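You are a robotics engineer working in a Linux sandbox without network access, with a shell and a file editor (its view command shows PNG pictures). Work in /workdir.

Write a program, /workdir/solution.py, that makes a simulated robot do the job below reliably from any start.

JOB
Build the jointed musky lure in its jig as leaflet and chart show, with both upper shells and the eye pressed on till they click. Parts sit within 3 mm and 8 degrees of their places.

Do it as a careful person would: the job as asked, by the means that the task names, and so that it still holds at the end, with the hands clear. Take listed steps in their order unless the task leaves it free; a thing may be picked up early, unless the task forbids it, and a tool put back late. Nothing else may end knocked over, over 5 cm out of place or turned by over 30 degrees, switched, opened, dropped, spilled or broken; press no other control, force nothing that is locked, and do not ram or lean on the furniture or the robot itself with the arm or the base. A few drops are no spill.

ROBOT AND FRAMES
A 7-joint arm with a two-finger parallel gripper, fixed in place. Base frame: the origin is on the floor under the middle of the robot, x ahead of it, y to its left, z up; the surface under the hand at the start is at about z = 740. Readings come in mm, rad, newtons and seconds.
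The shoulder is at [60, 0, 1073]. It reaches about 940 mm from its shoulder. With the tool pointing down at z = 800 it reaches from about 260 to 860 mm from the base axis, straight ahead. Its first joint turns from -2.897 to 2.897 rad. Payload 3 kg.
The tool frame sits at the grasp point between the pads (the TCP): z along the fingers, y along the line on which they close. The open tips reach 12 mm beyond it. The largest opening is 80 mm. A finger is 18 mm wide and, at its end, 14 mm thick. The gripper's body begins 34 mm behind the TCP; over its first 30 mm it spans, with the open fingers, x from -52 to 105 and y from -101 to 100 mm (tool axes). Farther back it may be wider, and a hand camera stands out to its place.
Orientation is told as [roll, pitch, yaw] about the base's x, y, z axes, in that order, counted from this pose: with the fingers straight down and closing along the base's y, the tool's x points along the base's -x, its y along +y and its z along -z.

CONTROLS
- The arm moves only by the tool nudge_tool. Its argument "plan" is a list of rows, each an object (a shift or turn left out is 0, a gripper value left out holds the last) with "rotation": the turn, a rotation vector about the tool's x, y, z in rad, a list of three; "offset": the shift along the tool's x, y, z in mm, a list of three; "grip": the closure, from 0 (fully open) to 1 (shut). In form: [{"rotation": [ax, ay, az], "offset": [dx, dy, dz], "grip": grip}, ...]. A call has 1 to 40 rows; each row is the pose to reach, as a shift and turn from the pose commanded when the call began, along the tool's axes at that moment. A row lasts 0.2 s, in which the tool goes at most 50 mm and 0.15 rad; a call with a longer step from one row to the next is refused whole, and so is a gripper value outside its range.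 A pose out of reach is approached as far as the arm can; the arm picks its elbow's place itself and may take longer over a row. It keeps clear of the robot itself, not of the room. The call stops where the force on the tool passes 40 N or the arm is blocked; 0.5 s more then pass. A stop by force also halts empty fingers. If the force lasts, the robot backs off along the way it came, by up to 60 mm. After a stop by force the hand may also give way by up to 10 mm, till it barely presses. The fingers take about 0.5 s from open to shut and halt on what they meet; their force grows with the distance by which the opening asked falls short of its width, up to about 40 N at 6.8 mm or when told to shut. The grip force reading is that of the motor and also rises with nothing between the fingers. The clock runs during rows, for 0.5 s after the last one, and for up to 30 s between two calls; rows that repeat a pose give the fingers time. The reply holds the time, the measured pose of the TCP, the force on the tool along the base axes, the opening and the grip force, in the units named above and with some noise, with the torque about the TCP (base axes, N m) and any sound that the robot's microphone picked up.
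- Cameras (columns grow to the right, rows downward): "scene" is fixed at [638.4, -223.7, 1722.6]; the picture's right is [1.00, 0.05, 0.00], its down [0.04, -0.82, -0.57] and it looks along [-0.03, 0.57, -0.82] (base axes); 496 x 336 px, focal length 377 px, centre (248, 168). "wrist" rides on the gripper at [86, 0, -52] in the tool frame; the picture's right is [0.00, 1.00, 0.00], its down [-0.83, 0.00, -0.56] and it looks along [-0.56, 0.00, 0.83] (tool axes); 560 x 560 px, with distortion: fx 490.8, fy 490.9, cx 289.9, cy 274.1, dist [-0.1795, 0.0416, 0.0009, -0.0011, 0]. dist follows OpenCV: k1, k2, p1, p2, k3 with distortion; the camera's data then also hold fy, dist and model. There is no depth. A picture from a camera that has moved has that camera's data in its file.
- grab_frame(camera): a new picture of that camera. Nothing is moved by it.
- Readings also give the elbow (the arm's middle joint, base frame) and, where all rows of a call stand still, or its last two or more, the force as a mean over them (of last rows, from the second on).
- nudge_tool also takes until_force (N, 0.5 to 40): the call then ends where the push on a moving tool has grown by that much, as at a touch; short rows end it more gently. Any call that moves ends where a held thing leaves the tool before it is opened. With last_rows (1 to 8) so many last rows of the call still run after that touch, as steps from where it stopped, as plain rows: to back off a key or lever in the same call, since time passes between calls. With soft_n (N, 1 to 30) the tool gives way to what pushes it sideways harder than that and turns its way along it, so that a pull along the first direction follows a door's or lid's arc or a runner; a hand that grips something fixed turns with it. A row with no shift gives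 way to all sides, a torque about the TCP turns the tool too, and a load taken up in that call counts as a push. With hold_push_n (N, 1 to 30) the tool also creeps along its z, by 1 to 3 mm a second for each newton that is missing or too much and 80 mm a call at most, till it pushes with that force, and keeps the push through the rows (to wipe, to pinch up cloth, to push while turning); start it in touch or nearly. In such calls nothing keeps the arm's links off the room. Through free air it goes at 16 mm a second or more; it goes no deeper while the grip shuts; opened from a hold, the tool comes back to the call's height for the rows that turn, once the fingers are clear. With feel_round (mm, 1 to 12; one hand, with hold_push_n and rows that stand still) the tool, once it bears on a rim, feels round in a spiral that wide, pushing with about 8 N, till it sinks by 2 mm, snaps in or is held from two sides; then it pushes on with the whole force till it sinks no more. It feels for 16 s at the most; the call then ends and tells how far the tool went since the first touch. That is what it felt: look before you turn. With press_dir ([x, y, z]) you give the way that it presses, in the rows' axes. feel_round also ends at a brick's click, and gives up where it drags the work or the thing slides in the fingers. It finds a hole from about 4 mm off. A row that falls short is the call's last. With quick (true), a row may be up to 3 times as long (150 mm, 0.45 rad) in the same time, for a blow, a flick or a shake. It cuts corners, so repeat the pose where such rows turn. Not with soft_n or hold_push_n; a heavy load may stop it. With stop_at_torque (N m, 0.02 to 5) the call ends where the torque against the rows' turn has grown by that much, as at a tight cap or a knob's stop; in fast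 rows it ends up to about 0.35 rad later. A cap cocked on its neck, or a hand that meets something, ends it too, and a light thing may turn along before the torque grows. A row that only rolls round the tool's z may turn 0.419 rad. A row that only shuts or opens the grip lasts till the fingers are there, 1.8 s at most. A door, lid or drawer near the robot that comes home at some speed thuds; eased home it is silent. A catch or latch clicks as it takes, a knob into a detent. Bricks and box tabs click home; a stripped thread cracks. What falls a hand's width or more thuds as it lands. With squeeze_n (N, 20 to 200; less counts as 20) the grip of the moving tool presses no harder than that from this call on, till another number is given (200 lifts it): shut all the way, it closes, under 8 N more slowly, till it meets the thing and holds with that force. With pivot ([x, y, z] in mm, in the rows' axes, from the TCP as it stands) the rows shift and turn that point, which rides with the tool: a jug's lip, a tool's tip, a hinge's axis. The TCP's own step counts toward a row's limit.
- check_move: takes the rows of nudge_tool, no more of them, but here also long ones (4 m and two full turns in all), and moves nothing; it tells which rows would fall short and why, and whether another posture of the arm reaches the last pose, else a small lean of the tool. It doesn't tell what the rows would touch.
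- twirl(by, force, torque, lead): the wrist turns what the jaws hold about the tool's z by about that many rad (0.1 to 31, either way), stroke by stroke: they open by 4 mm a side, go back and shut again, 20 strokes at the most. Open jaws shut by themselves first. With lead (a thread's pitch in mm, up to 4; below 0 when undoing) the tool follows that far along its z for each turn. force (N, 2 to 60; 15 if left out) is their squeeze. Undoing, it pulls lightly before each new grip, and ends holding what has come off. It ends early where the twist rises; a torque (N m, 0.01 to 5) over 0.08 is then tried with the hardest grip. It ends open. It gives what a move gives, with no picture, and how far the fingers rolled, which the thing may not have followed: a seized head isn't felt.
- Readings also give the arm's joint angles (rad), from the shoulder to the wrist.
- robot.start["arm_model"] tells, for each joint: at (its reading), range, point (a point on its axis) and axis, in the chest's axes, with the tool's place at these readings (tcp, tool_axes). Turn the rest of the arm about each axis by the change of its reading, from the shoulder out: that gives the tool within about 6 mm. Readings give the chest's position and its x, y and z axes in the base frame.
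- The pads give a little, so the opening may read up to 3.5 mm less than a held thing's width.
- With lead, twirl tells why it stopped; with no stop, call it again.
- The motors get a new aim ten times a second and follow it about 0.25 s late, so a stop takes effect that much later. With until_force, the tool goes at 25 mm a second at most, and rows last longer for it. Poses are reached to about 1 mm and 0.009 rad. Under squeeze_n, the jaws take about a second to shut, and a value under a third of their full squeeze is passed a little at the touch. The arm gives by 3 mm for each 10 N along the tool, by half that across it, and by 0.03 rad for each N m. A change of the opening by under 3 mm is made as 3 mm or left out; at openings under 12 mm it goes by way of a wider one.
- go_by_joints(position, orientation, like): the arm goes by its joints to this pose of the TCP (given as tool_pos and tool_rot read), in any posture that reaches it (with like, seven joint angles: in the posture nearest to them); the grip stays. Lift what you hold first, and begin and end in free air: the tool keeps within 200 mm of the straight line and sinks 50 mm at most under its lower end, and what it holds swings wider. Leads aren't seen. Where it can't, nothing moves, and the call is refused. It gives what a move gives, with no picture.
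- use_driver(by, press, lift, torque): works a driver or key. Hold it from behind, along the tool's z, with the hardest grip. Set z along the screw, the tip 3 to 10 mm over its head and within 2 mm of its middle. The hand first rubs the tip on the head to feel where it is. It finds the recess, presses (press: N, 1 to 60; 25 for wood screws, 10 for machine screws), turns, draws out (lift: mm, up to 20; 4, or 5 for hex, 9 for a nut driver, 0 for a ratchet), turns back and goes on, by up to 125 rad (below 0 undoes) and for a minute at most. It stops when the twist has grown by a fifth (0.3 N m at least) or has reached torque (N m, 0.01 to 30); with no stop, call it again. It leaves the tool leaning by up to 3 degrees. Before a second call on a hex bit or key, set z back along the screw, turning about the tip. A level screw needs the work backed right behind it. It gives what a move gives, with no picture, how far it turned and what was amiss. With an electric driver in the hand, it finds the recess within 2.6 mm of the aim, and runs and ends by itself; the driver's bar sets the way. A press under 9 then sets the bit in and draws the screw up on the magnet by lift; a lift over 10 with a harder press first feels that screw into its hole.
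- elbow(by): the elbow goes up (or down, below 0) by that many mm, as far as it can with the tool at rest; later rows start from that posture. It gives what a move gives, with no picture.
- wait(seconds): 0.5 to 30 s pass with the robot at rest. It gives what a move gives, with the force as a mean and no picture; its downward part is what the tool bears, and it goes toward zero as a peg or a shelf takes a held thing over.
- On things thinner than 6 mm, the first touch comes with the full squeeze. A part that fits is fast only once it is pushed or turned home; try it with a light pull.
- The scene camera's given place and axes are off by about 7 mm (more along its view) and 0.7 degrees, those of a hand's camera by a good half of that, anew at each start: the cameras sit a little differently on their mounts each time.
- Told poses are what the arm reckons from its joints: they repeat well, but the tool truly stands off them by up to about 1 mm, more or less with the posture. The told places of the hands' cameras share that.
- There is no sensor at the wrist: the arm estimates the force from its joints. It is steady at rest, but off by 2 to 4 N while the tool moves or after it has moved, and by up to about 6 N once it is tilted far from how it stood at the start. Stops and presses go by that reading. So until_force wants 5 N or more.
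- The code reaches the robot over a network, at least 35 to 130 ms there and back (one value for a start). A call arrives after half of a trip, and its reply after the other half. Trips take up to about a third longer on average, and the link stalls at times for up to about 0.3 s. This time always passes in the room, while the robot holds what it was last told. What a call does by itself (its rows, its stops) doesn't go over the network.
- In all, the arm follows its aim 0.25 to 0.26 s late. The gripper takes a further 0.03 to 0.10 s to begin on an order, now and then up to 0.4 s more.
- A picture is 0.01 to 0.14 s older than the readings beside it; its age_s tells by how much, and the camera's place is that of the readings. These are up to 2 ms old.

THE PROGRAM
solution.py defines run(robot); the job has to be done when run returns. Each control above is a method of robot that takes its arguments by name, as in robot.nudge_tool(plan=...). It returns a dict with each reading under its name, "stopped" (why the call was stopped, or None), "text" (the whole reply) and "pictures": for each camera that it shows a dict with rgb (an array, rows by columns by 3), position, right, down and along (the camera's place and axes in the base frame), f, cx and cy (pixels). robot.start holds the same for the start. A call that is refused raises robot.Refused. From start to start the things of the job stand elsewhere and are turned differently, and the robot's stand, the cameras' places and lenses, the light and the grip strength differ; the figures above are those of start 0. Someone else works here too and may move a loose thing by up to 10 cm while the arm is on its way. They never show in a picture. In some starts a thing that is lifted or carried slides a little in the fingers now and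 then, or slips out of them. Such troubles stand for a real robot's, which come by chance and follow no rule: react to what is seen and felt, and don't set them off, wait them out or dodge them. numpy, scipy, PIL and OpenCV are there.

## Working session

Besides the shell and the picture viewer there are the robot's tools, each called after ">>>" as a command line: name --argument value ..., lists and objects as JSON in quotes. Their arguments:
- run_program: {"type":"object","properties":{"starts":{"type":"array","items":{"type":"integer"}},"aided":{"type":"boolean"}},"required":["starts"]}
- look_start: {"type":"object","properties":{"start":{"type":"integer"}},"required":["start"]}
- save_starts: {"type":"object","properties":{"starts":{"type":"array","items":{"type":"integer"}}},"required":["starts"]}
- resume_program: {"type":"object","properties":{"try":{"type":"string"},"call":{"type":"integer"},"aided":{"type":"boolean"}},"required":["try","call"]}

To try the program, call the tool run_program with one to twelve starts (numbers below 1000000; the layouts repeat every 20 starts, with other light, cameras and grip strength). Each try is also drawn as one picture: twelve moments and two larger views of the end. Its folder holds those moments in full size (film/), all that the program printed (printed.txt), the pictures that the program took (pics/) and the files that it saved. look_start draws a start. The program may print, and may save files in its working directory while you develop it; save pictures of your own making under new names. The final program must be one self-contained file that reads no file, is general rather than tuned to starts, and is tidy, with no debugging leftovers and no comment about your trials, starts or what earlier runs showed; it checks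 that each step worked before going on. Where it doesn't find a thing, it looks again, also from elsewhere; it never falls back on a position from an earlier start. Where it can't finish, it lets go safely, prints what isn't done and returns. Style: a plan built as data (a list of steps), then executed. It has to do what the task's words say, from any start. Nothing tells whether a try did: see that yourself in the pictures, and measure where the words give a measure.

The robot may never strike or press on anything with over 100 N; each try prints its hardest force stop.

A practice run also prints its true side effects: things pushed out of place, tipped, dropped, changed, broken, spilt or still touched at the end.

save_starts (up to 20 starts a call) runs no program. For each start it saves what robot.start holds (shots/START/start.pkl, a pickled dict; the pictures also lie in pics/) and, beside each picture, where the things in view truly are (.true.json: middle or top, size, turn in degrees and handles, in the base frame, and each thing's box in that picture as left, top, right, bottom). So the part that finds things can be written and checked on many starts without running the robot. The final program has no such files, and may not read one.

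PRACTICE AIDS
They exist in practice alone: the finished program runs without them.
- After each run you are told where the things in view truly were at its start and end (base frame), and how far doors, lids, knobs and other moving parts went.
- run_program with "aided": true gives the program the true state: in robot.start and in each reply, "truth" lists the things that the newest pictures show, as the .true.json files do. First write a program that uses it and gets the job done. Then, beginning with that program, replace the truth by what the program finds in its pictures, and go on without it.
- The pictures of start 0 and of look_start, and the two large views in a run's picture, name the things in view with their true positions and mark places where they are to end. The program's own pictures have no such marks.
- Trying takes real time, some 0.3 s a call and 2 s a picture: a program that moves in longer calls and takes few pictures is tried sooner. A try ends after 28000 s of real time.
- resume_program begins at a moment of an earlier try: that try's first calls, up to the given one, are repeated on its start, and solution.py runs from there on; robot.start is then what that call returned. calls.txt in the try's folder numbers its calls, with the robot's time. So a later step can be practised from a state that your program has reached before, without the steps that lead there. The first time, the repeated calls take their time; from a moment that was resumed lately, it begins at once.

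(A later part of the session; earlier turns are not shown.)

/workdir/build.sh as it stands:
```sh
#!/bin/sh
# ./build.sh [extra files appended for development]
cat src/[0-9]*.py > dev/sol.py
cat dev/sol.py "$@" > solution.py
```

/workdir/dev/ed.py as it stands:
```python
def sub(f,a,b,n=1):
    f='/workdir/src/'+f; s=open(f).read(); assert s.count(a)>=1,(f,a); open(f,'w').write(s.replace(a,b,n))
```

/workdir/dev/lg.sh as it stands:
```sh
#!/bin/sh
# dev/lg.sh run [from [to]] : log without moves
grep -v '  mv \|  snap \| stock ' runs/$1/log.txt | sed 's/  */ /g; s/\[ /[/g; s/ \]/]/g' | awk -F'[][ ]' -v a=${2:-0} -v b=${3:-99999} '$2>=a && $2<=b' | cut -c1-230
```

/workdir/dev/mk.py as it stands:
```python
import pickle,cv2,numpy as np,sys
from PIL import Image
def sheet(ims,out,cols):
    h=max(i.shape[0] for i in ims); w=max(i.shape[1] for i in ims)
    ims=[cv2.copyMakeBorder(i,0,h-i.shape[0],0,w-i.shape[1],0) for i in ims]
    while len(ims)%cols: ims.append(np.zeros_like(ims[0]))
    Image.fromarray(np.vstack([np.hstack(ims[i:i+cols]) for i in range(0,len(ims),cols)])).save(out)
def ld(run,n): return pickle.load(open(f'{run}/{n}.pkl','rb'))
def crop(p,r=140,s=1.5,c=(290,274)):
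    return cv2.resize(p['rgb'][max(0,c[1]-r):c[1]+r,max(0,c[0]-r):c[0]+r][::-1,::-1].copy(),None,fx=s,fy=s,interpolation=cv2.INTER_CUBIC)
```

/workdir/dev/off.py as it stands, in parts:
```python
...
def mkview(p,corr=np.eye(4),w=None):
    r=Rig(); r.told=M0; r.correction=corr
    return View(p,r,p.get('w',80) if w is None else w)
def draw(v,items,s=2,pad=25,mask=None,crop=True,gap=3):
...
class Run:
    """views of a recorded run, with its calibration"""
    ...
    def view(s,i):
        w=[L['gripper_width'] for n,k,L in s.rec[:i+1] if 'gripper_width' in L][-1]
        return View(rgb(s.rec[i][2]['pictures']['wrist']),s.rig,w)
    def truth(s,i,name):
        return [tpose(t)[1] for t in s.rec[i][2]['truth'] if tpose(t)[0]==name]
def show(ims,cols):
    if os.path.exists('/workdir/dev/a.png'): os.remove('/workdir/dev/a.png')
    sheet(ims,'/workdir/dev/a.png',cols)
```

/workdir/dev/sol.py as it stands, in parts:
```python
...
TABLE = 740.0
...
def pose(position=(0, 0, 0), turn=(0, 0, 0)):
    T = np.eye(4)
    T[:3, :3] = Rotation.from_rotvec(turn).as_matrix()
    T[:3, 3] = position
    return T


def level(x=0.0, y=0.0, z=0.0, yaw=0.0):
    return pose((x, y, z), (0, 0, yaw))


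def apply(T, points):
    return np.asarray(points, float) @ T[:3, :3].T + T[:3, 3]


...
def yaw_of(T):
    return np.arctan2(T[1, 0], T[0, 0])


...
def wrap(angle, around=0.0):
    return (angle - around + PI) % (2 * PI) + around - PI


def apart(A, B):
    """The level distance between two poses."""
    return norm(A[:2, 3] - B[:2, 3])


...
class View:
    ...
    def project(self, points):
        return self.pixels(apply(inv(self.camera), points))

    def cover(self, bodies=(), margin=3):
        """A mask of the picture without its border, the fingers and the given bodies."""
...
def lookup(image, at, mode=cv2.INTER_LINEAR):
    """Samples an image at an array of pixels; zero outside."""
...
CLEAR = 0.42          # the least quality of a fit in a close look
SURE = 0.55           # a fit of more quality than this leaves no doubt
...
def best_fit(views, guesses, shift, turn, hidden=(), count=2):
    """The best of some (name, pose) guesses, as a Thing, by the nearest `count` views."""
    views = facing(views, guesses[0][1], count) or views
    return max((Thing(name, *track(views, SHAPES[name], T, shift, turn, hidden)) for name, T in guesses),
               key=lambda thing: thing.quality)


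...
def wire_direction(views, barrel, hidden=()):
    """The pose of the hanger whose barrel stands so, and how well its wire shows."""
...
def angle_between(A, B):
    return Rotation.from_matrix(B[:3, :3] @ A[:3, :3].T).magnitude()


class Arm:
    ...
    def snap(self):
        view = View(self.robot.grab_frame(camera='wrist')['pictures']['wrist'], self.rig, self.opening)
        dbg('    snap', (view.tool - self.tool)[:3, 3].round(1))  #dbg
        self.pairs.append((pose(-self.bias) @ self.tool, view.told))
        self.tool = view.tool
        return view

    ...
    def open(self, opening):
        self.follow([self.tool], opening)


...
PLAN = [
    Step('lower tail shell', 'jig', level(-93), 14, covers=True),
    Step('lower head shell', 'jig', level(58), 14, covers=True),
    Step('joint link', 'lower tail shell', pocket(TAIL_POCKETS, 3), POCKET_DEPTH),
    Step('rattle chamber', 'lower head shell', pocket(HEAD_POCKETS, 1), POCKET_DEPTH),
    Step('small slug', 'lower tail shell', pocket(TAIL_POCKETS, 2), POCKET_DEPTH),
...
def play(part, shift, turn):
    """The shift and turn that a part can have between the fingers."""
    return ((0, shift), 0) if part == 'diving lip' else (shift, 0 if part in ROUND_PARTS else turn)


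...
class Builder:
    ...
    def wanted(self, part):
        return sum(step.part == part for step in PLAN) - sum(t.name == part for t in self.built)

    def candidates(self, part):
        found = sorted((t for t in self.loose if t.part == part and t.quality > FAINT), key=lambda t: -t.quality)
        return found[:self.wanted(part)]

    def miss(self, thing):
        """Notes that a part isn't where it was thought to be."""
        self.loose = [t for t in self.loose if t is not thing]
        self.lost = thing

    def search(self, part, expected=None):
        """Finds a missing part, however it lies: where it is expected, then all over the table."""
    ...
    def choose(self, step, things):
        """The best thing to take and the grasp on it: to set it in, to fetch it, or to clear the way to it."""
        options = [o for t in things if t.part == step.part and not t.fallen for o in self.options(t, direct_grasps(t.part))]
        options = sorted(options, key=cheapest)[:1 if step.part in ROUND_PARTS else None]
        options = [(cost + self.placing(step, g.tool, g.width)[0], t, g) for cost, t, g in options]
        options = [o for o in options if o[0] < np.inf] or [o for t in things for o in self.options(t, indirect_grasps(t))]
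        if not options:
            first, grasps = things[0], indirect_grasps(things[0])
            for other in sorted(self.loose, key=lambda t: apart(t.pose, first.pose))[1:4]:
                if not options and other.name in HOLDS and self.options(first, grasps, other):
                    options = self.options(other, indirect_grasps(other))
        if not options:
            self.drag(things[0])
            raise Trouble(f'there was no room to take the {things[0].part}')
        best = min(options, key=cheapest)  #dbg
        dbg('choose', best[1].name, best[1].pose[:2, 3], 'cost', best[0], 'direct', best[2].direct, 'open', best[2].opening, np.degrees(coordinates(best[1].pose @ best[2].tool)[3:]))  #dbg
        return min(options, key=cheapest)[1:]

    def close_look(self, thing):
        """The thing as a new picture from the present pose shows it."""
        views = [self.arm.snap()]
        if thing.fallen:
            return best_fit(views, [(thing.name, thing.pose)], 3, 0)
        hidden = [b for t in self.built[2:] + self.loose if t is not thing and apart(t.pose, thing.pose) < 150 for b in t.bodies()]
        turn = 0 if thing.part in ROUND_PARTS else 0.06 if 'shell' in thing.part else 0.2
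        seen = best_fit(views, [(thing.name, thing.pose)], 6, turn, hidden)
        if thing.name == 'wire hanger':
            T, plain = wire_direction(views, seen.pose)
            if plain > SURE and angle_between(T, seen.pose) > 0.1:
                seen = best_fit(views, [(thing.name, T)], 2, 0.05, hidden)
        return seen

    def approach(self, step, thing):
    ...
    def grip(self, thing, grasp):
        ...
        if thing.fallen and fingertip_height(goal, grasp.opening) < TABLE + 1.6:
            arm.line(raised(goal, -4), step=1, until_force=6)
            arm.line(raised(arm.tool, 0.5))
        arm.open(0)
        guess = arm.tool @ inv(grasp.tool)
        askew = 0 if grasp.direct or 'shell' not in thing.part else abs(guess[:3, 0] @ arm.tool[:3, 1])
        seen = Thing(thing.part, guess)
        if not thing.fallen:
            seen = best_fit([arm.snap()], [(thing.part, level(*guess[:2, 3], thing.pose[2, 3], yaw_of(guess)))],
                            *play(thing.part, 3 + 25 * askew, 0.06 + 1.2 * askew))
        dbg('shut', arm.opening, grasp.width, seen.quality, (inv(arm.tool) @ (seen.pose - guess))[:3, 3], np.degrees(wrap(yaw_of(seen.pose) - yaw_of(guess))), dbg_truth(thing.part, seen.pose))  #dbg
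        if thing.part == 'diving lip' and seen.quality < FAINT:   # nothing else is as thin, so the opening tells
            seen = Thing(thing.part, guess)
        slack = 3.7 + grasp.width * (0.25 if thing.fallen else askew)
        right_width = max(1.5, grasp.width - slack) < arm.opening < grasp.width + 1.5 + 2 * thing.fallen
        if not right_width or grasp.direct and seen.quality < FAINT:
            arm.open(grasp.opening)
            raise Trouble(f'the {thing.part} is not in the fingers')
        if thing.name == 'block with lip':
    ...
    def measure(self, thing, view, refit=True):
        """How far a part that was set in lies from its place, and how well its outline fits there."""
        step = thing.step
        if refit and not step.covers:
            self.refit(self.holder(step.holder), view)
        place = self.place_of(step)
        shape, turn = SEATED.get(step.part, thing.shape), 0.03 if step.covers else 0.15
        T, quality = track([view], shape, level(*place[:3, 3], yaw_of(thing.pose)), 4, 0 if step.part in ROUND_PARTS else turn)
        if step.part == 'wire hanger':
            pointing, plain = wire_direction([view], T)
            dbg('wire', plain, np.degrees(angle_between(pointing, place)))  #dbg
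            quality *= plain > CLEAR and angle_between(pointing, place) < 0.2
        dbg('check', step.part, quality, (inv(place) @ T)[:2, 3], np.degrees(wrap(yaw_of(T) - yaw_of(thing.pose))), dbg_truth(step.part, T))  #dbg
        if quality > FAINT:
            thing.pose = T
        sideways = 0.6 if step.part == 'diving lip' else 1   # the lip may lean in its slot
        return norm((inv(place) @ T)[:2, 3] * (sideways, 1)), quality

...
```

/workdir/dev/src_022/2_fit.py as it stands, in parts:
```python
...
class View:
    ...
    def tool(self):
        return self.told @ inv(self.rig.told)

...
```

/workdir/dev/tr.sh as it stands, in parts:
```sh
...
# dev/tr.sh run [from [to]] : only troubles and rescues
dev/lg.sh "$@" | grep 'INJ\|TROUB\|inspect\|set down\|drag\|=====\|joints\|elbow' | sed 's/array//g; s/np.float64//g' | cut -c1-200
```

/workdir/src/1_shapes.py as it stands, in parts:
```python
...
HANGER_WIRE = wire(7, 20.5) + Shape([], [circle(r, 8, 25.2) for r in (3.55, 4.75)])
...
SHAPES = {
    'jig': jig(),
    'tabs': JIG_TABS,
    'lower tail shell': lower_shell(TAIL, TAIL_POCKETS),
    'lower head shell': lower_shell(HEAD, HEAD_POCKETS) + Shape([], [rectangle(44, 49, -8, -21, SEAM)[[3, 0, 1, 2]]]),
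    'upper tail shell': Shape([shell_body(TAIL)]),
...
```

```bash
cd /workdir; python3 dev/rel.py 028_start89 2>&1 | tail -20 | cut -c1-200; grep -n "===== wire\|===== div" runs/028_start89/log.txt; dev/lg.sh 028_start89 104 200 | grep -v refit | head -64
```

```text
272 cham(0,-0,z769) slug(0,-0,z769) slug(1,1,z769) hang(-1,1,z769) hang(0,2,z769,y7) hang(-1,-0,z769) hang(-0,-0,z769) lip(-1,-0,z770) shel(0,0,z779,y-1) shel(0,0,z781) eye(-0,1,z793)
160:[106 165s] ===== wire hanger
184:[120 185s] ===== wire hanger
208:[134 206s] ===== wire hanger
232:[148 232s] ===== wire hanger
276:[176 275s] ===== diving lip
[106 165s] check large slug 0.74 [0.3 0.83] -0.0 | true [0.6 1.] dz 0.0 dyaw 88 tilt 0
[106 165s] ===== wire hanger
[106 165s] choose wire hanger [410.14 687.13] cost 0.37 direct True open 27.61 [0. 0. 38.34]
[108 168s] look wire hanger 0.87 moved [0.14 -0.1] -4.87 | true [0.3 0.6] dz 0.0 dyaw -2 tilt 0
[112 172s] shut 10.4 11.61 0.81 [0.15 0.3 -0.28] 1.55 | true [0.9 0.3] dz 0.0 dyaw -0 tilt 1
[115 178s] in hand 0.77 0.81 [0.03 -0.01 -0.] -0.09 | true [0.7 0.6] dz -0.2 dyaw -0 tilt 0
[117 182s] proud 0.51 [0.2 0.81]
[120 185s] wire 0.92 1.51
[120 185s] check wire hanger 0.72 [-0.39 -0.49] -1.44 | true [1.1 0.9] dz 0.0 dyaw -2 tilt 0
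[120 185s] ===== wire hanger
[120 185s] choose wire hanger [205.48 793.78] cost 2.38 direct True open 27.59 [0. -10. -7.34]
[122 189s] look wire hanger 0.82 moved [0.25 0.47] -3.47 | true [1.2 1.1] dz 0.0 dyaw -0 tilt 0
[126 193s] shut 9.9 11.59 0.8 [0.35 0.67 -0.03] -5.24 | true [1.9 1.9] dz 0.0 dyaw -5 tilt 0
[129 199s] in hand 0.79 0.8 [0.1 0.04 -0.02] -0.91 | true [-0.2 1.5] dz -0.3 dyaw -7 tilt 0
[131 204s] proud 0.96 [0.22 -0.01]
[134 206s] wire 0.91 6.18
[134 206s] check wire hanger 0.65 [0.61 -0.84] 6.23 | true [0.1 1.4] dz 0.0 dyaw -1 tilt 0
[134 206s] ===== wire hanger
[134 206s] choose wire hanger [307.27 737.35] cost 1.05 direct True open 27.61 [0. 0. -104.04]
[136 214s] look wire hanger 0.8 moved [0.51 -0.18] -5.93 | true [1.1 0.5] dz 0.0 dyaw -2 tilt 0
[140 218s] shut 10.4 11.61 0.82 [0.18 -0.19 0.02] 2.27 | true [1.1 -0.] dz 0.0 dyaw 0 tilt 0
[143 225s] in hand 0.79 0.82 [0.02 0.02 -0.] 0.09 | true [1. 0.3] dz 0.2 dyaw -0 tilt 0
[145 230s] proud 0.69 [0.21 -0.35]
[148 232s] wire 0.93 2.05
[148 232s] check wire hanger 0.74 [-0.41 -0.56] -1.98 | true [0.5 1.1] dz 0.0 dyaw -2 tilt 0
[148 232s] ===== wire hanger
[148 232s] choose wire hanger [526.52 644.27] cost 0.82 direct True open 27.63 [0. -5. 19.16]
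[150 235s] look wire hanger 0.69 moved [0.25 0.11] 3.21 | true [0.2 -0.1] dz 0.0 dyaw 0 tilt 0
[154 239s] shut 9.8 11.63 0.74 [0.36 -0.01 0.25] 1.19 | true [0.4 0.9] dz 0.0 dyaw 1 tilt 1
[157 244s] in hand 0.62 0.74 [-0.96 -0.37 0.09] -1.67 | true [0. 1.6] dz 0.4 dyaw -1 tilt 1
[157 244s] TROUBLE the wire hanger has slid in the fingers
[158 246s] set down 0.21 [595.59 270.45] [0. -5. 115.08] 764.05
[162 255s] choose wire hanger [595.59 270.45] cost 0.05 direct True open 27.61 [0. 0. 55.15]
[164 259s] look wire hanger 0.78 moved [1.16 -0.19] -1.09 | true [0.3 0.4] dz 0.0 dyaw -1 tilt 0
[168 263s] shut 10.4 11.61 0.82 [0.66 0.11 0.42] 0.95 | true [0.2 0.6] dz 0.0 dyaw 0 tilt 0
[171 268s] in hand 0.75 0.82 [0.04 0.04 0.] -0.18 | true [0. -0.2] dz 0.4 dyaw -0 tilt 0
[173 272s] proud 0.59 [0.39 0.16]
[176 275s] wire 0.92 1.25
[176 275s] check wire hanger 0.75 [-0. 0.39] 1.49 | true [0.9 0.8] dz 0.0 dyaw 1 tilt 0
[176 275s] ===== diving lip
[176 275s] choose block with lip [643.79 422.2] cost 0.16 direct True open 20.0 [0. 0. 41.73]
[178 279s] look block with lip 0.56 moved [1.03 0.08] 0.25 | true [0.8 0.3] dz 0.0 dyaw 0 tilt 0
[178 279s] choose block with lip [644.82 422.29] cost 0.15 direct True open 20.0 [0. 0. 42.02]
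[180 283s] look block with lip 0.62 moved [-0.48 0.03] -0.21 | true [0.3 0.3] dz 0.0 dyaw 0 tilt 0
[184 287s] shut 3.0 4.0 0.52 [-0.66 0. 0.19] -0.0 | true [0.6 0.2] dz 0.0 dyaw 0 tilt 1
[189 296s] proud 0.02 [-0.43 0.44]
[190 299s] slid home 4.38
[195 307s] check diving lip 0.69 [-0.21 -0.89] -0.2 | true [1.1 0.1] dz 0.0 dyaw -0 tilt 0
[195 307s] ===== upper tail shell
[197 311s] check joint link 0.63 [-0.42 0.64] 0.22 | true [0.3 0.1] dz 0.0 dyaw 0 tilt 0
[197 311s] check small slug 0.71 [-0.02 -0.25] -0.0 | true [0.7 0.3] dz 0.0 dyaw 120 tilt 0
[197 311s] wire 0.9 1.62
[197 311s] check wire hanger 0.73 [-0.96 1.06] 3.16 | true [0.7 0.] dz 0.0 dyaw 1 tilt 0
[197 311s] wire 0.91 7.06
[197 311s] check wire hanger 0.71 [0.61 -0.19] 0.88 | true [0.7 0.8] dz 0.0 dyaw -0 tilt 0
[197 311s] choose upper tail shell [773.5 158.48] cost 1.01 direct True open 60.4 [0. 0. 187.81]
[199 317s] look upper tail shell 0.82 moved [-0.37 -0.57] -0.16 | true [0.1 -0.1] dz 0.0 dyaw 0 tilt 0
```

```bash
cd /workdir; cat > dev/t63.py <<'EOF'
"""hanger yaw errors at look / shut / in hand / check"""
import re,glob,numpy as np
rows=[]
for f in sorted(glob.glob('runs/02[2358]_*/log.txt')+glob.glob('runs/029_*/log.txt')+glob.glob('runs/03*/log.txt')):
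    step=None; cur={}
    for l in open(f):
        m=re.search(r'===== (.*)',l)
        if m: step=m.group(1); cur={}
        if step!='wire hanger': continue
        d=re.search(r'dyaw (-?\d+)',l); call=int(l[1:].split()[0]) if l[0]=='[' else 0
        if 'choose wire hanger' in l: cur={'pitch':float(re.findall(r'\[([^\]]*)\]',l)[-1].split()[1])}
        if ' look wire' in l and d: cur['look']=int(d.group(1))
        if ' shut ' in l and d: cur['shut']=int(d.group(1)); cur['moved']=float(l.split('|')[0].split()[-1]); cur['call']=call; cur['w']=float(l.split('shut')[1].split()[0])
        if 'in hand' in l and d: cur['hand']=int(d.group(1))
        if re.search(r'\] wire ',l): cur['wire']=float(l.split()[-1])
        if 'check wire' in l and d and 'hand' in cur and 'look' in cur:
            cur['check']=float(l.split('|')[0].split()[-1]); cur['cerr']=int(d.group(1)); cur['run']=f.split('/')[1]; rows.append(cur); cur={}
A=lambda k:np.array([r[k] for r in rows])
print(len(rows))
for k in ('look','shut','hand','moved','cerr'): print(k,A(k).mean().round(2),A(k).std().round(2),np.abs(A(k)).max())
true=A('check')-A('cerr'); print('true turn',true.mean().round(2),true.std().round(2),np.sort(np.abs(true))[-8:])
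print('wire err',(A('wire')-abs(true)).std().round(2))
keep=A('shut')-A('moved'); print('if look kept',keep.mean().round(2),keep.std().round(2),np.sort(abs(keep))[-6:])
half=A('shut')-A('moved')/2; print('half',half.std().round(2),np.sort(abs(half))[-6:])
print('corr(true, hand err)',np.corrcoef(true,A('hand'))[0,1].round(2))
for r,t in zip(rows,true):
    if abs(t)>3.6 or abs(r['hand'])>3: print(round(t,1),r)
EOF
python3 dev/t63.py; grep -n "def direct_grasps" -A32 src/5_room.py; grep -n "^HOLDS" -B3 -A16 src/5_room.py src/1_shapes.py src/3_trace.py | cut -c1-190
```

```text
127
look -0.39 1.32 3
shut -0.32 1.47 5
hand -0.37 1.6 7
moved 0.18 1.48 5.24
cerr -0.43 1.42 4
true turn 0.43 1.59 [3.3  3.78 3.8  3.83 3.89 4.01 4.07 7.23]
wire err 1.28
if look kept -0.51 1.32 [2.34 2.42 2.48 2.57 2.89 3.05]
half 1.19 [2.61  2.8   2.885 3.14  3.17  3.445]
corr(true, hand err) -0.89
3.9 {'pitch': -10.0, 'look': -3, 'shut': -4, 'moved': -1.11, 'call': 127, 'w': 9.9, 'hand': -4, 'wire': 0.43, 'check': 0.89, 'cerr': -3, 'run': '022_start73'}
3.8 {'pitch': 10.0, 'look': -1, 'shut': -3, 'moved': -2.35, 'call': 259, 'w': 10.0, 'hand': -3, 'wire': 1.88, 'check': 1.83, 'cerr': -2, 'run': '023_start72'}
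-3.8 {'pitch': 0.0, 'look': 2, 'shut': 3, 'moved': 1.86, 'call': 165, 'w': 10.5, 'hand': 3, 'wire': 2.03, 'check': -1.78, 'cerr': 2, 'run': '023_start74'}
2.3 {'pitch': 0.0, 'look': -2, 'shut': -4, 'moved': -2.4, 'call': 123, 'w': 10.4, 'hand': -4, 'wire': 0.49, 'check': 0.28, 'cerr': -2, 'run': '023_start79'}
3.8 {'pitch': -10.0, 'look': -2, 'shut': -3, 'moved': -0.78, 'call': 137, 'w': 9.9, 'hand': -4, 'wire': 0.43, 'check': 0.8, 'cerr': -3, 'run': '023_start79'}
-4.0 {'pitch': 0.0, 'look': 2, 'shut': 4, 'moved': 1.72, 'call': 221, 'w': 10.5, 'hand': 4, 'wire': 2.09, 'check': -2.01, 'cerr': 2, 'run': '025_start83'}
4.1 {'pitch': 0.0, 'look': -2, 'shut': -4, 'moved': -2.23, 'call': 140, 'w': 10.5, 'hand': -4, 'wire': 2.04, 'check': 2.07, 'cerr': -2, 'run': '028_start87'}
7.2 {'pitch': -10.0, 'look': 0, 'shut': -5, 'moved': -5.24, 'call': 126, 'w': 9.9, 'hand': -7, 'wire': 6.18, 'check': 6.23, 'cerr': -1, 'run': '028_start89'}
121:def direct_grasps(name):
122-    spot, tip, yaws = HOLDS[name]
123-    grasps = []
124-    pitches = np.radians([0, 5, -5, 10, -10] + ([15, -15, 22, -22, 30] if name == 'diving lip' else []))
125-    for yaw in yaws:
126-        for pitch in pitches:
127-            grasp = make_grasp(name, spot, tilted_tip(tip - 0.5 * bool(pitch), pitch), yaw, pitch)
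128-            if grasp:
129-                # The camera has to see the hanger's ring and the lip's blade.
130-                away = {'wire hanger': 2 * max(0, np.cos(yaw) - 0.3), 'diving lip': 2 * (yaw < 0)}
131-                grasp.cost += away.get(name, 0)
132-                grasps += [grasp, narrowed(grasp)]
133-    return grasps
134-
135-
136-def fetching_holds(name):
137-    """Spots along a part, the hand's yaws on it, and costs. A shell turns into line as long as both pads meet its sides."""
138-    if 'shell' not in name:
139-        return [(x, yaw, abs(x) / 25) for x in ((-19, 19) if name == 'joint link' else (0,)) for yaw in ALL_ROUND]
140-    outline, holds = HEAD if 'head' in name else TAIL, []
141-    for x, yaw in product(np.linspace(-0.72, 0.72, 9) * outline[0][-1], ALL_ROUND):
142-        askew = np.arcsin(abs(np.sin(yaw)))
143-        if askew < 1.1 and abs(x) + np.interp(x, *outline) * np.tan(askew) + 9 / np.cos(askew) < outline[0][-1] + 2:
144-            holds.append((x, yaw, abs(x) / 25 + 6 * askew))
145-    return holds
146-
147-
148-@cache
149-def fetching_grasps(name):
150-    """Grasps that only serve to bring a part to where it can be taken well."""
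151-    if name == 'diving lip':
152-        return [replace(grasp, direct=False) for grasp in direct_grasps(name)]
153-    grasps = []
src/5_room.py-102-ALONG, ACROSS = [0.0, PI], [PI / 2, -PI / 2]
src/5_room.py-103-
src/5_room.py-104-# Where a part is taken to be set in: the spot, the fingertips' height and the hand's yaws on it.
src/5_room.py:105:HOLDS = {
src/5_room.py-106-    'lower tail shell': ((8, 0), 4.0, ALONG),
src/5_room.py-107-    'lower head shell': ((-12, 0), 4.0, ALONG),
src/5_room.py-108-    'upper tail shell': ((8, 0), 2.5, ALONG),
src/5_room.py-109-    'upper head shell': ((-10, 0), 2.5, ALONG),
src/5_room.py-110-    'joint link': ((0, 0), 10.2, ACROSS),
src/5_room.py-111-    'wire hanger': ((0, 0), 11.4, np.radians([s * a for a in (8, 25, 42, 53, 65, 90, 115, 127, 138, 155, 172) for s in (1, -1)])),
src/5_room.py-112-    'rattle chamber': ((0, 0), 10.0, ALL_ROUND),
src/5_room.py-113-    'small slug': ((0, 0), 10.0, ALL_ROUND),
src/5_room.py-114-    'large slug': ((0, 0), 10.0, ALL_ROUND),
src/5_room.py-115-    'glass eye': ((0, 0), 3.0, ALL_ROUND),
src/5_room.py-116-    'diving lip': ((0, -7), 24.0, ACROSS),
src/5_room.py-117-}
src/5_room.py-118-
src/5_room.py-119-
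src/5_room.py-120-@cache
src/5_room.py-121-def direct_grasps(name):
```

```bash
cd /workdir; python3 - <<'EOF'
import json,numpy as np
for n in (161,166,169,220,224,227):
    j=json.load(open(f'runs/027_start1010/pics/{n}_wrist.json')); r=j['right']; print(n,j['position'],round(np.degrees(np.arctan2(r[1],r[0])),1),j['along'])
EOF
dev/lg.sh 028_start1010 132 150 | grep -v refit; sed -n '/^class View/,/^def /p' src/2_fit.py | head -50; sed -n '/^def track/,/^$/p' src/2_fit.py;  sed -n '/^def track/,$p' src/2_fit.py | tail -22; grep -n "def mkview" -A12 dev/off.py
```

```text
161 [545.1, 692.2, 870.0] -72.2 [-0.5396, -0.1679, -0.8251]
166 [542.8, 699.3, 813.0] -68.1 [-0.5224, -0.2136, -0.8255]
169 [615.1, 249.0, 861.0] -173.6 [-0.0649, 0.5622, -0.8244]
220 [607.9, 112.4, 870.5] -151.3 [-0.2698, 0.4908, -0.8285]
224 [604.9, 110.6, 814.9] -153.5 [-0.2461, 0.5032, -0.8285]
227 [622.2, 245.9, 865.5] -170.2 [-0.093, 0.5562, -0.8259]
[134 208s] wire 0.84 1.06
[134 208s] check wire hanger 0.65 [-0.1 0.36] -0.92 | true [0.4 -1.1] dz 0.0 dyaw -1 tilt 0
[134 208s] ===== wire hanger
[134 208s] choose wire hanger [222.88 697.27] cost 0.5 direct True open 27.61 [0. 0. -75.37]
[136 213s] look wire hanger 0.84 moved [0.03 0.41] -6.83 | true [1.5 -0.9] dz 0.0 dyaw -1 tilt 0
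[140 217s] shut 10.4 11.61 0.79 [-0.62 0.08 -0.51] 1.89 | true [1.1 -1.] dz 0.0 dyaw 0 tilt 0
[143 224s] in hand 0.76 0.79 [0.01 -0.01 -0.] -0.02 | true [-0.4 -1.3] dz 0.2 dyaw -0 tilt 0
[145 229s] proud 0.28 [-0.4 0.51]
[148 232s] wire 0.86 1.77
[148 232s] check wire hanger 0.71 [-0.62 -0.51] -1.71 | true [-0.6 -0.] dz 0.0 dyaw -2 tilt 0
[148 232s] ===== wire hanger
[148 232s] choose wire hanger [449.88 253.44] cost 0.41 direct True open 27.61 [0. 0. 152.58]
[150 236s] look wire hanger 0.81 moved [-0.33 -0.29] 4.21 | true [-0.8 -0.9] dz 0.0 dyaw 2 tilt 0
class View:
    """A picture of the hand camera."""

    def __init__(self, picture, rig, opening):
        self.told, self.rig, self.opening = told_camera(picture), rig, opening
        self.focal = np.array([picture['f'], picture.get('fy', picture['f'])])
        self.centre = np.array([picture['cx'], picture['cy']])
        self.dist = np.array(picture.get('dist', np.zeros(5)), float)
        self.image = cv2.GaussianBlur(picture['rgb'].astype(np.float32), (0, 0), 0.8)
        self.light = cv2.GaussianBlur(self.image.mean(2), (0, 0), 8)[..., None] + 25
        self.size = np.array(self.image.shape[1::-1])

    @property
    def camera(self):
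        return self.told @ self.rig.correction

    @property
    def tool(self):
        return self.told @ inv(self.rig.told)

    def pixels(self, points):
        """Projects points that are given in the camera's frame."""
        depth = np.maximum(points[..., 2], 5)
        x, y = points[..., 0] / depth, points[..., 1] / depth
        r = np.minimum(x * x + y * y, 1.5)
        k1, k2, p1, p2 = self.dist[:4]
        gain = 1 + r * (k1 + r * k2)
        return np.stack([x * gain + 2 * p1 * x * y + p2 * (r + 2 * x * x),
                         y * gain + p1 * (r + 2 * y * y) + 2 * p2 * x * y], -1) * self.focal + self.centre

    def project(self, points):
        return self.pixels(apply(inv(self.camera), points))

    def cover(self, bodies=(), margin=3):
        """A mask of the picture without its border, the fingers and the given bodies."""
        mask = np.zeros(self.size[::-1], np.uint8)
        for body in [apply(self.tool, f) for f in finger_bodies(self.opening)] + list(bodies):
            local = apply(inv(self.camera), body)
            if local[:, 2].min() > 5:
                rim = np.vstack(self.along(local, silhouette(local), 25)[:1] + (local,))
                cv2.fillConvexPoly(mask, cv2.convexHull(self.pixels(rim).round().astype(np.int32)), 1)
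        mask[[0, -1]] = mask[:, [0, -1]] = 1
        return 1 - cv2.dilate(mask, np.ones((2 * margin + 1,) * 2, np.uint8))

    def along(self, local, order, gap):
        """Evenly spaced points on a chain of vertices, with the chain's direction."""
        chain = local[order]
        flat = chain[:, :2] / np.maximum(chain[:, 2:], 5) * self.focal
        run = np.r_[0, np.cumsum(norm(np.diff(flat, axis=0), axis=1) + 1e-6)]
        count = int(np.clip(run[-1] / gap, 1, 600))
def track(views, shape, guess, shift=6.0, turn=0.1, hidden=()):
    """Finds a shape that may have slid and turned on the level; returns its pose and the fit's quality.

        return T @ level(x[0], x[1], 0, x[2]) @ lean

    radii = np.array([4, 2.5, 1.5]) * max(1, 0.3 * zoom)
    x, quality, count = fit([(v, m, shape, lambda x, v: inv(v.camera) @ moved(x)) for v, m in zip(views, masks)],
                            spread, radii)
    return moved(x), quality * min(1.0, count / 25)


def steps_within(limit):
    """0, 1, -1, 2, -2 ... up to the limit."""
    return np.array(sorted(range(-int(round(limit)), int(round(limit)) + 1), key=abs), float)


def levels(xs, ys, yaws):
    x, y, yaw = (a.ravel() for a in np.meshgrid(xs, ys, yaws))
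    poses = np.tile(np.eye(4), (len(x), 1, 1))
    poses[:, 0, 0] = poses[:, 1, 1] = np.cos(yaw)
    poses[:, 1, 0], poses[:, 0, 1] = np.sin(yaw), -np.sin(yaw)
    poses[:, 0, 3], poses[:, 1, 3] = x, y
    return poses


12:def mkview(p,corr=np.eye(4),w=None):
13-    r=Rig(); r.told=M0; r.correction=corr
14-    return View(p,r,p.get('w',80) if w is None else w)
15-def draw(v,items,s=2,pad=25,mask=None,crop=True,gap=3):
16-    im=cv2.resize(np.clip(v.image*1.25,0,255).astype(np.uint8),None,fx=s,fy=s,interpolation=cv2.INTER_CUBIC); al=[]
17-    mask=v.cover() if mask is None else mask
18-    for sh,T in items:
19-        P,_=v.outline(sh,inv(v.camera)@T,mask,gap); px=v.project(apply(T,P)); al.append(px)
20-        for p in ((px+.5)*s-.5).round().astype(int): cv2.circle(im,tuple(map(int,p)),0 if s<3 else 1,(0,255,255),-1)
21-    al=np.vstack(al) if al else []
22-    if crop and len(al):
23-        lo=(np.clip(al.min(0)-pad,0,559)*s).astype(int); hi=(np.clip(al.max(0)+pad,0,559)*s).astype(int); im=im[lo[1]:hi[1],lo[0]:hi[0]]
24-    return im[::-1,::-1].copy()
```

```bash
cd /workdir/dev; cat > t64.py <<'EOF'
from off import *
import json
from PIL import Image
def pic(n,w):
    p=json.load(open(f'../runs/027_start1010/pics/{n}_wrist.json')); p['rgb']=np.array(Image.open(f'../runs/027_start1010/pics/{n}_wrist.png').convert('RGB')); return mkview(p,w=w)
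v=pic(161,36)
b=best_fit([v],[('barrel',level(466,666,TABLE))],12,0); print(b.pose[:2,3],b.quality)
T,pl=wire_direction([v],b.pose); print('wire',np.degrees(yaw_of(T)),pl)
for y in range(-50,-10,5):
    s=best_fit([v],[('wire hanger',level(*b.pose[:2,3],TABLE,np.radians(y)))],6,0.2); T,pl=wire_direction([v],s.pose)
    print(y,'->',np.degrees(yaw_of(s.pose)).round(1),round(s.quality,2),s.pose[:2,3].round(1),'wire',np.degrees(yaw_of(T)).round(1),round(pl,2))
v2=pic(166,10.4); c=v2.tool[:2,3]
for y in range(-60,-10,5):
    s=best_fit([v2],[('wire hanger',level(*c,TABLE,np.radians(y)))],3,0.06); T,pl=wire_direction([v2],s.pose)
    print('shut',y,'->',np.degrees(yaw_of(s.pose)).round(1),round(s.quality,2),(s.pose[:2,3]-c).round(1),'wire',np.degrees(yaw_of(T)).round(1),round(pl,2))
EOF
python3 t64.py; grep -n " 15[6-9] \|^16[0-9] " ../runs/027_start1010/calls.txt | head -0; sed -n '/^def track/,/radii = /p' ../src/2_fit.py
```

```text
[467.73 668.83] 0.7502252769666474
wire -32.49999999999574 0.8220151636094748
-50 -> -33.6 0.67 [467.7 668.9] wire -31.1 0.81
-45 -> -31.4 0.7 [467.7 668.8] wire -31.4 0.82
-40 -> -31.4 0.7 [467.7 668.8] wire -31.4 0.82
-35 -> -31.4 0.7 [467.7 668.8] wire -31.4 0.82
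-30 -> -31.4 0.7 [467.7 668.8] wire -31.4 0.82
-25 -> -31.4 0.7 [467.7 668.8] wire -31.4 0.82
-20 -> -31.4 0.7 [467.8 668.8] wire -31.4 0.82
-15 -> -31.3 0.69 [467.7 668.8] wire -31.3 0.81
shut -60 -> -58.5 0.12 [ 0.9 -0.2] wire 11.5 0.48
shut -55 -> -57.1 0.12 [ 0.4 -0.8] wire 12.9 0.5
shut -50 -> -53.4 0.13 [-0.3 -0.3] wire 11.6 0.53
shut -45 -> -41.3 0.13 [ 0.5 -0.9] wire 13.7 0.49
shut -40 -> -40.8 0.13 [ 0.5 -0.9] wire 14.2 0.47
shut -35 -> -35.5 0.12 [-0.3  0. ] wire 12.0 0.5
shut -30 -> -33.2 0.12 [-0.3  0.1] wire 9.3 0.5
shut -25 -> -24.2 0.17 [3.9 2.3] wire -1.7 0.53
shut -20 -> -19.9 0.23 [4.2 2.6] wire -2.4 0.55
shut -15 -> -11.2 0.27 [0.1 2.9] wire 1.3 0.45
def track(views, shape, guess, shift=6.0, turn=0.1, hidden=()):
    """Finds a shape that may have slid and turned on the level; returns its pose and the fit's quality.

    `shift` is how far it may be off: one number, or one for each of its x and y.
    """
    masks = [v.cover(hidden) for v in views]
    zoom = max(v.focal[0] / norm(v.camera[:3, 3] - guess[:3, 3]) for v in views)
    size = max(norm(p[:, :2], axis=1).max() for p in shape.bodies + shape.lines)
    T, spans = level(*guess[:3, 3], yaw_of(guess)), np.r_[np.broadcast_to(shift, 2), turn * size]
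    lean = inv(T) @ guess
    spread = np.where(spans > 0, [2, 2, 2 / size], 1e-6)
    while spans.max() * zoom > 3:
        step = max(spans.max() / 4, 2 / zoom)
        xs, ys, turns = (step * steps_within(span / step) for span in spans)
        poses = T @ levels(xs, ys, turns / size)
        scores = sum(best_of(v, shape, poses @ lean, m, round(step * zoom / 2.5)) for v, m in zip(views, masks))
        T, spans = poses[np.argmax(scores)], np.minimum(spans, 0.8 * step)

    def moved(x):
        return T @ level(x[0], x[1], 0, x[2]) @ lean

    radii = np.array([4, 2.5, 1.5]) * max(1, 0.3 * zoom)
```

```bash
cd /workdir; cp -r src dev/src_028; grep -h "\] wire " runs/02[2358]_*/log.txt | awk '{print $NF}' | sort -n | awk '{a[NR]=$1} END{print NR; for(i=NR-14;i<=NR;i++) printf "%s ",a[i]; print ""}'
cd dev; python3 - <<'EOF'
from ed import sub
sub('6_job.py','''    def miss(self, thing):
        """Notes that a part isn't where it was thought to be."""
        self.loose = [t for t in self.loose if t is not thing]
        self.lost = thing
''','''    def accounted_for(self, part):
        return sum(t.quality > SURE for t in self.candidates(part)) == self.wanted(part)

    def miss(self, thing):
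        """Notes that a thing isn't where it was thought to be; it has to be found again unless it was one too many."""
        self.loose = [t for t in self.loose if t is not thing]
        self.lost = None if self.accounted_for(thing.part) else thing
''')
sub('6_job.py','''to fetch it, or to clear the way to it."""
''','''to fetch it, or to clear the way to it."""
        if all(self.accounted_for(s.part) for s in PLAN):   # then any doubtful find is only a shadow
            self.loose = [t for t in self.loose if t.quality > SURE or t.name == 'block']
''')
sub('6_job.py','''        seen = best_fit(views, [(thing.name, thing.pose)], 6, turn, hidden)
        if thing.name == 'wire hanger':
            T, plain = wire_direction(views, seen.pose)
            if plain > SURE and angle_between(T, seen.pose) > 0.1:
                seen = best_fit(views, [(thing.name, T)], 2, 0.05, hidden)
        return seen
''','''        return follow_wire(views, best_fit(views, [(thing.name, thing.pose)], 6, turn, hidden), hidden)
''')
sub('6_job.py','''            seen = best_fit([arm.snap()], [(thing.part, level(*guess[:2, 3], thing.pose[2, 3], yaw_of(guess)))],
                            *play(thing.part, 3 + 25 * askew, 0.06 + 1.2 * askew))
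''','''            views, upright = [arm.snap()], level(*guess[:2, 3], thing.pose[2, 3], yaw_of(guess))
            seen = best_fit(views, [(thing.part, upright)], *play(thing.part, 3 + 25 * askew, 0.06 + 1.2 * askew))
            seen = max(seen, follow_wire(views, seen), key=lambda t: t.quality)
''')
sub('6_job.py','''            quality *= plain > CLEAR and angle_between(pointing, place) < 0.2
''','''            quality *= plain > CLEAR and (angle_between(pointing, place) + angle_between(T, place)) / 2 < 0.09
''')
s=open('../src/3_find.py').read()
s=s.rstrip('\n')+'''


def follow_wire(views, thing, hidden=()):
    """The thing as it is, or fitted anew if it is a hanger whose wire plainly points elsewhere."""
    if thing.name == 'wire hanger':
        T, plain = wire_direction(views, thing.pose)
        if plain > SURE and angle_between(T, thing.pose) > 0.1:
            return best_fit(views, [(thing.name, T)], 2, 0.05, hidden)
    return thing


'''
open('../src/3_find.py','w').write(s)
EOF
tail -c 300 src_028/3_find.py | cat -A | tail -4; head -3 ../src/3_trace.py; cd ..; ./build.sh dev/dbg.py; python3 -m pyflakes dev/sol.py | grep -v dbg; grep -n "class Run" -A28 dev/off.py
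```

```text
322
4.16 4.16 4.18 4.23 4.24 4.56 4.58 4.68 4.73 4.96 5.48 5.89 6.18 7.02 7.06 
    scores = np.max(scores, 0)$
    return np.vstack(fans)[scores.argmax()], scores.max()$
$
$
# ---------------------------------------------------------------- finding a part that has fallen

def tint(view, part, table_colour, known):
59:class Run:
60-    """views of a recorded run, with its calibration"""
61-    def __init__(s,name):
62-        s.dir=f'/workdir/runs/{name}'; s.rec=load_rec(s.dir); f=f'{s.dir}/rig.pkl'
63-        if not os.path.exists(f):
64-            b=Builder(Replay(s.dir)); b.survey(); pickle.dump((b.arm.rig.told,b.arm.rig.correction,b.arm.bias,b.colour,b.built[0].pose),open(f,'wb'))
65-        s.rig=Rig(); s.rig.told,s.rig.correction,s.bias,s.colour,s.jig=pickle.load(open(f,'rb'))
66-    def view(s,i):
67-        w=[L['gripper_width'] for n,k,L in s.rec[:i+1] if 'gripper_width' in L][-1]
68-        return View(rgb(s.rec[i][2]['pictures']['wrist']),s.rig,w)
69-    def truth(s,i,name):
70-        return [tpose(t)[1] for t in s.rec[i][2]['truth'] if tpose(t)[0]==name]
71-def show(ims,cols):
72-    if os.path.exists('/workdir/dev/a.png'): os.remove('/workdir/dev/a.png')
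73-    sheet(ims,'/workdir/dev/a.png',cols)
python3.13: No module named pyflakes
```

```bash
cd /workdir/dev; cat > t65.py <<'EOF'
from off import *
import json,re,sys
from PIL import Image
if len(sys.argv)==1:
    def pic(n,w):
        p=json.load(open(f'../runs/027_start1010/pics/{n}_wrist.json')); p['rgb']=np.array(Image.open(f'../runs/027_start1010/pics/{n}_wrist.png').convert('RGB')); return mkview(p,w=w)
    for n,yaw in ((166,-31.4),):
        v=pic(n,10.4); c=v.tool[:2,3]
        for z in (0,2,4,-2):
            b=best_fit([v],[('barrel',level(*c,TABLE+z))],8,0)
            s=best_fit([v],[('wire hanger',level(*b.pose[:3,3],np.radians(yaw)))],3,0.06); f=follow_wire([v],s)
            print(z,(b.pose[:2,3]-c).round(1),round(b.quality,2),np.degrees(yaw_of(s.pose)).round(1),round(s.quality,2),'->',np.degrees(yaw_of(f.pose)).round(1),round(f.quality,2))
for name in sys.argv[1:]:
    r=Run(name); step=None; out=[]
    for l in open(f'{r.dir}/log.txt'):
        m=re.search(r'===== (.*)',l)
        if m: step=m.group(1)
        if step=='wire hanger' and ' shut ' in l:
            i=int(l[1:].split()[0]); 
            while 'wrist' not in r.rec[i][2].get('pictures',{}): i-=1
            v=r.view(i); tr=min(r.truth(i,'wire hanger'),key=lambda T:apart(T,v.tool))
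            g=level(*tr[:2,3],TABLE,yaw_of(tr)); s=best_fit([v],[('wire hanger',g)],3,0.06); f=max(s,follow_wire([v],s),key=lambda t:t.quality)
            res=[]
            for d in (20,-20,35):
                s2=best_fit([v],[('wire hanger',g@level(yaw=np.radians(d)))],3,0.06); f2=max(s2,follow_wire([v],s2),key=lambda t:t.quality)
                res.append((round(s2.quality,2),int(round(np.degrees(wrap(yaw_of(f2.pose)-yaw_of(g)))))))
            print(name,i,'same' if f is s else 'CHANGED',int(round(np.degrees(wrap(yaw_of(f.pose)-yaw_of(g))))),round(f.quality,2),res)
EOF
cd ..; ./build.sh dev/dbg.py; cd dev; python3 t65.py; for r in 028_start89 028_start1010 028_start88 028_start90; do python3 t65.py $r > t65_$r.txt 2>&1 & done; wait; cat t65_028*.txt | sed 's/np.float64//g' | cut -c1-150
```

```text
0 [7.6 4. ] 0.84 -27.9 0.49 -> -7.4 0.76
2 [9.9 4.8] 0.6 -27.6 0.34 -> -8.1 0.57
4 [5.1 3.3] 0.2 -31.2 0.15 -> -31.2 0.15
-2 [5.3 2.9] 0.7 -27.6 0.42 -> -9.3 0.73
028_start1010 112 same -4 0.76 [(0.47, 0), (0.58, 0), (0.43, 0)]
028_start1010 126 same -2 0.83 [(0.51, 1), (0.64, -2), (0.47, 1)]
028_start1010 140 same 1 0.78 [(0.5, 1), (0.6, 0), (0.46, 1)]
028_start1010 154 same 0 0.8 [(0.6, 0), (0.48, 0), (0.57, 0)]
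028_start88 148 same 0 0.79 [(0.47, 1), (0.57, 1), (0.4, 1)]
028_start88 162 same -1 0.83 [(0.68, 2), (0.5, -1), (0.65, 2)]
028_start88 176 same 3 0.87 [(0.67, 3), (0.49, 0), (0.66, 3)]
028_start88 212 same 0 0.8 [(0.56, 0), (0.44, 0), (0.52, 0)]
028_start89 112 same 0 0.81 [(0.46, 0), (0.57, 0), (0.4, 0)]
028_start89 126 same 1 0.75 [(0.62, 17), (0.82, -21), (0.52, 37)]
028_start89 140 same 0 0.82 [(0.49, 0), (0.52, 0), (0.43, 0)]
028_start89 154 same 1 0.74 [(0.41, 1), (0.41, -1), (0.38, 1)]
028_start89 168 same 0 0.82 [(0.55, 0), (0.48, 0), (0.58, 0)]
028_start90 112 same -1 0.8 [(0.45, -1), (0.57, -1), (0.39, -1)]
028_start90 126 same 1 0.76 [(0.6, 19), (0.8, -18), (0.52, 35)]
028_start90 141 same 1 0.81 [(0.48, 1), (0.57, 1), (0.43, 1)]
028_start90 155 same -1 0.82 [(0.61, 3), (0.45, -1), (0.58, 3)]
```

```bash
cd /workdir/dev; cat > t66.py <<'EOF'
from off import *
ims=[]
for name,calls in (('028_start89',(126,129,112)),('028_start90',(126,))):
    r=Run(name)
    for i in calls:
        while 'wrist' not in r.rec[i][2].get('pictures',{}): i-=1
        v=r.view(i); tr=min(r.truth(i,'wire hanger'),key=lambda T:apart(T,v.tool))
        pts=np.vstack(HANGER_WIRE.lines)
        print(name,i,lookup(v.cover(),v.project(apply(tr,pts)),cv2.INTER_NEAREST).mean(), lookup(v.cover(),v.project(apply(tr,[[25,0,8]])),cv2.INTER_NEAREST))
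        ims.append(draw(v,[(SHAPES['wire hanger'],tr)],2,70))
show(ims,4)
EOF
python3 t66.py; grep -n "HANGER_WIRE =" -B2 -A2 ../src/1_shapes.py; grep -n "play(" ../src/*.py
```

```text
028_start89 126 0.48148148148148145 [0]
028_start89 129 0.48148148148148145 [0]
028_start89 112 0.9629629629629629 [1]
028_start90 126 0.37037037037037035 [0]
117-EYE_SEAT = (52.0, 0.0, 18.2)
118-BARREL = 5.9          # the radius of the brass ends of link and hangers
119:HANGER_WIRE = wire(7, 20.5) + Shape([], [circle(r, 8, 25.2) for r in (3.55, 4.75)])
120-BLADE = Shape(lip().bodies[:1], lip().lines[:1] + lip().lines[2:])
121-SLOTTED_BLOCK = Shape([box(-24, 24, -24, 24, 0, 14)], [rectangle(-24, -3, -24, 24, 14), rectangle(3, 24, -24, 24, 14)])
../src/6_job.py:42:def play(part, shift, turn):
../src/6_job.py:343:            seen = best_fit(views, [(thing.part, upright)], *play(thing.part, 3 + 25 * askew, 0.06 + 1.2 * askew))
../src/6_job.py:465:            T, quality = track([view], held.shape, guess, *play(step.part, 7 if step.covers else 3, 0.08))
```

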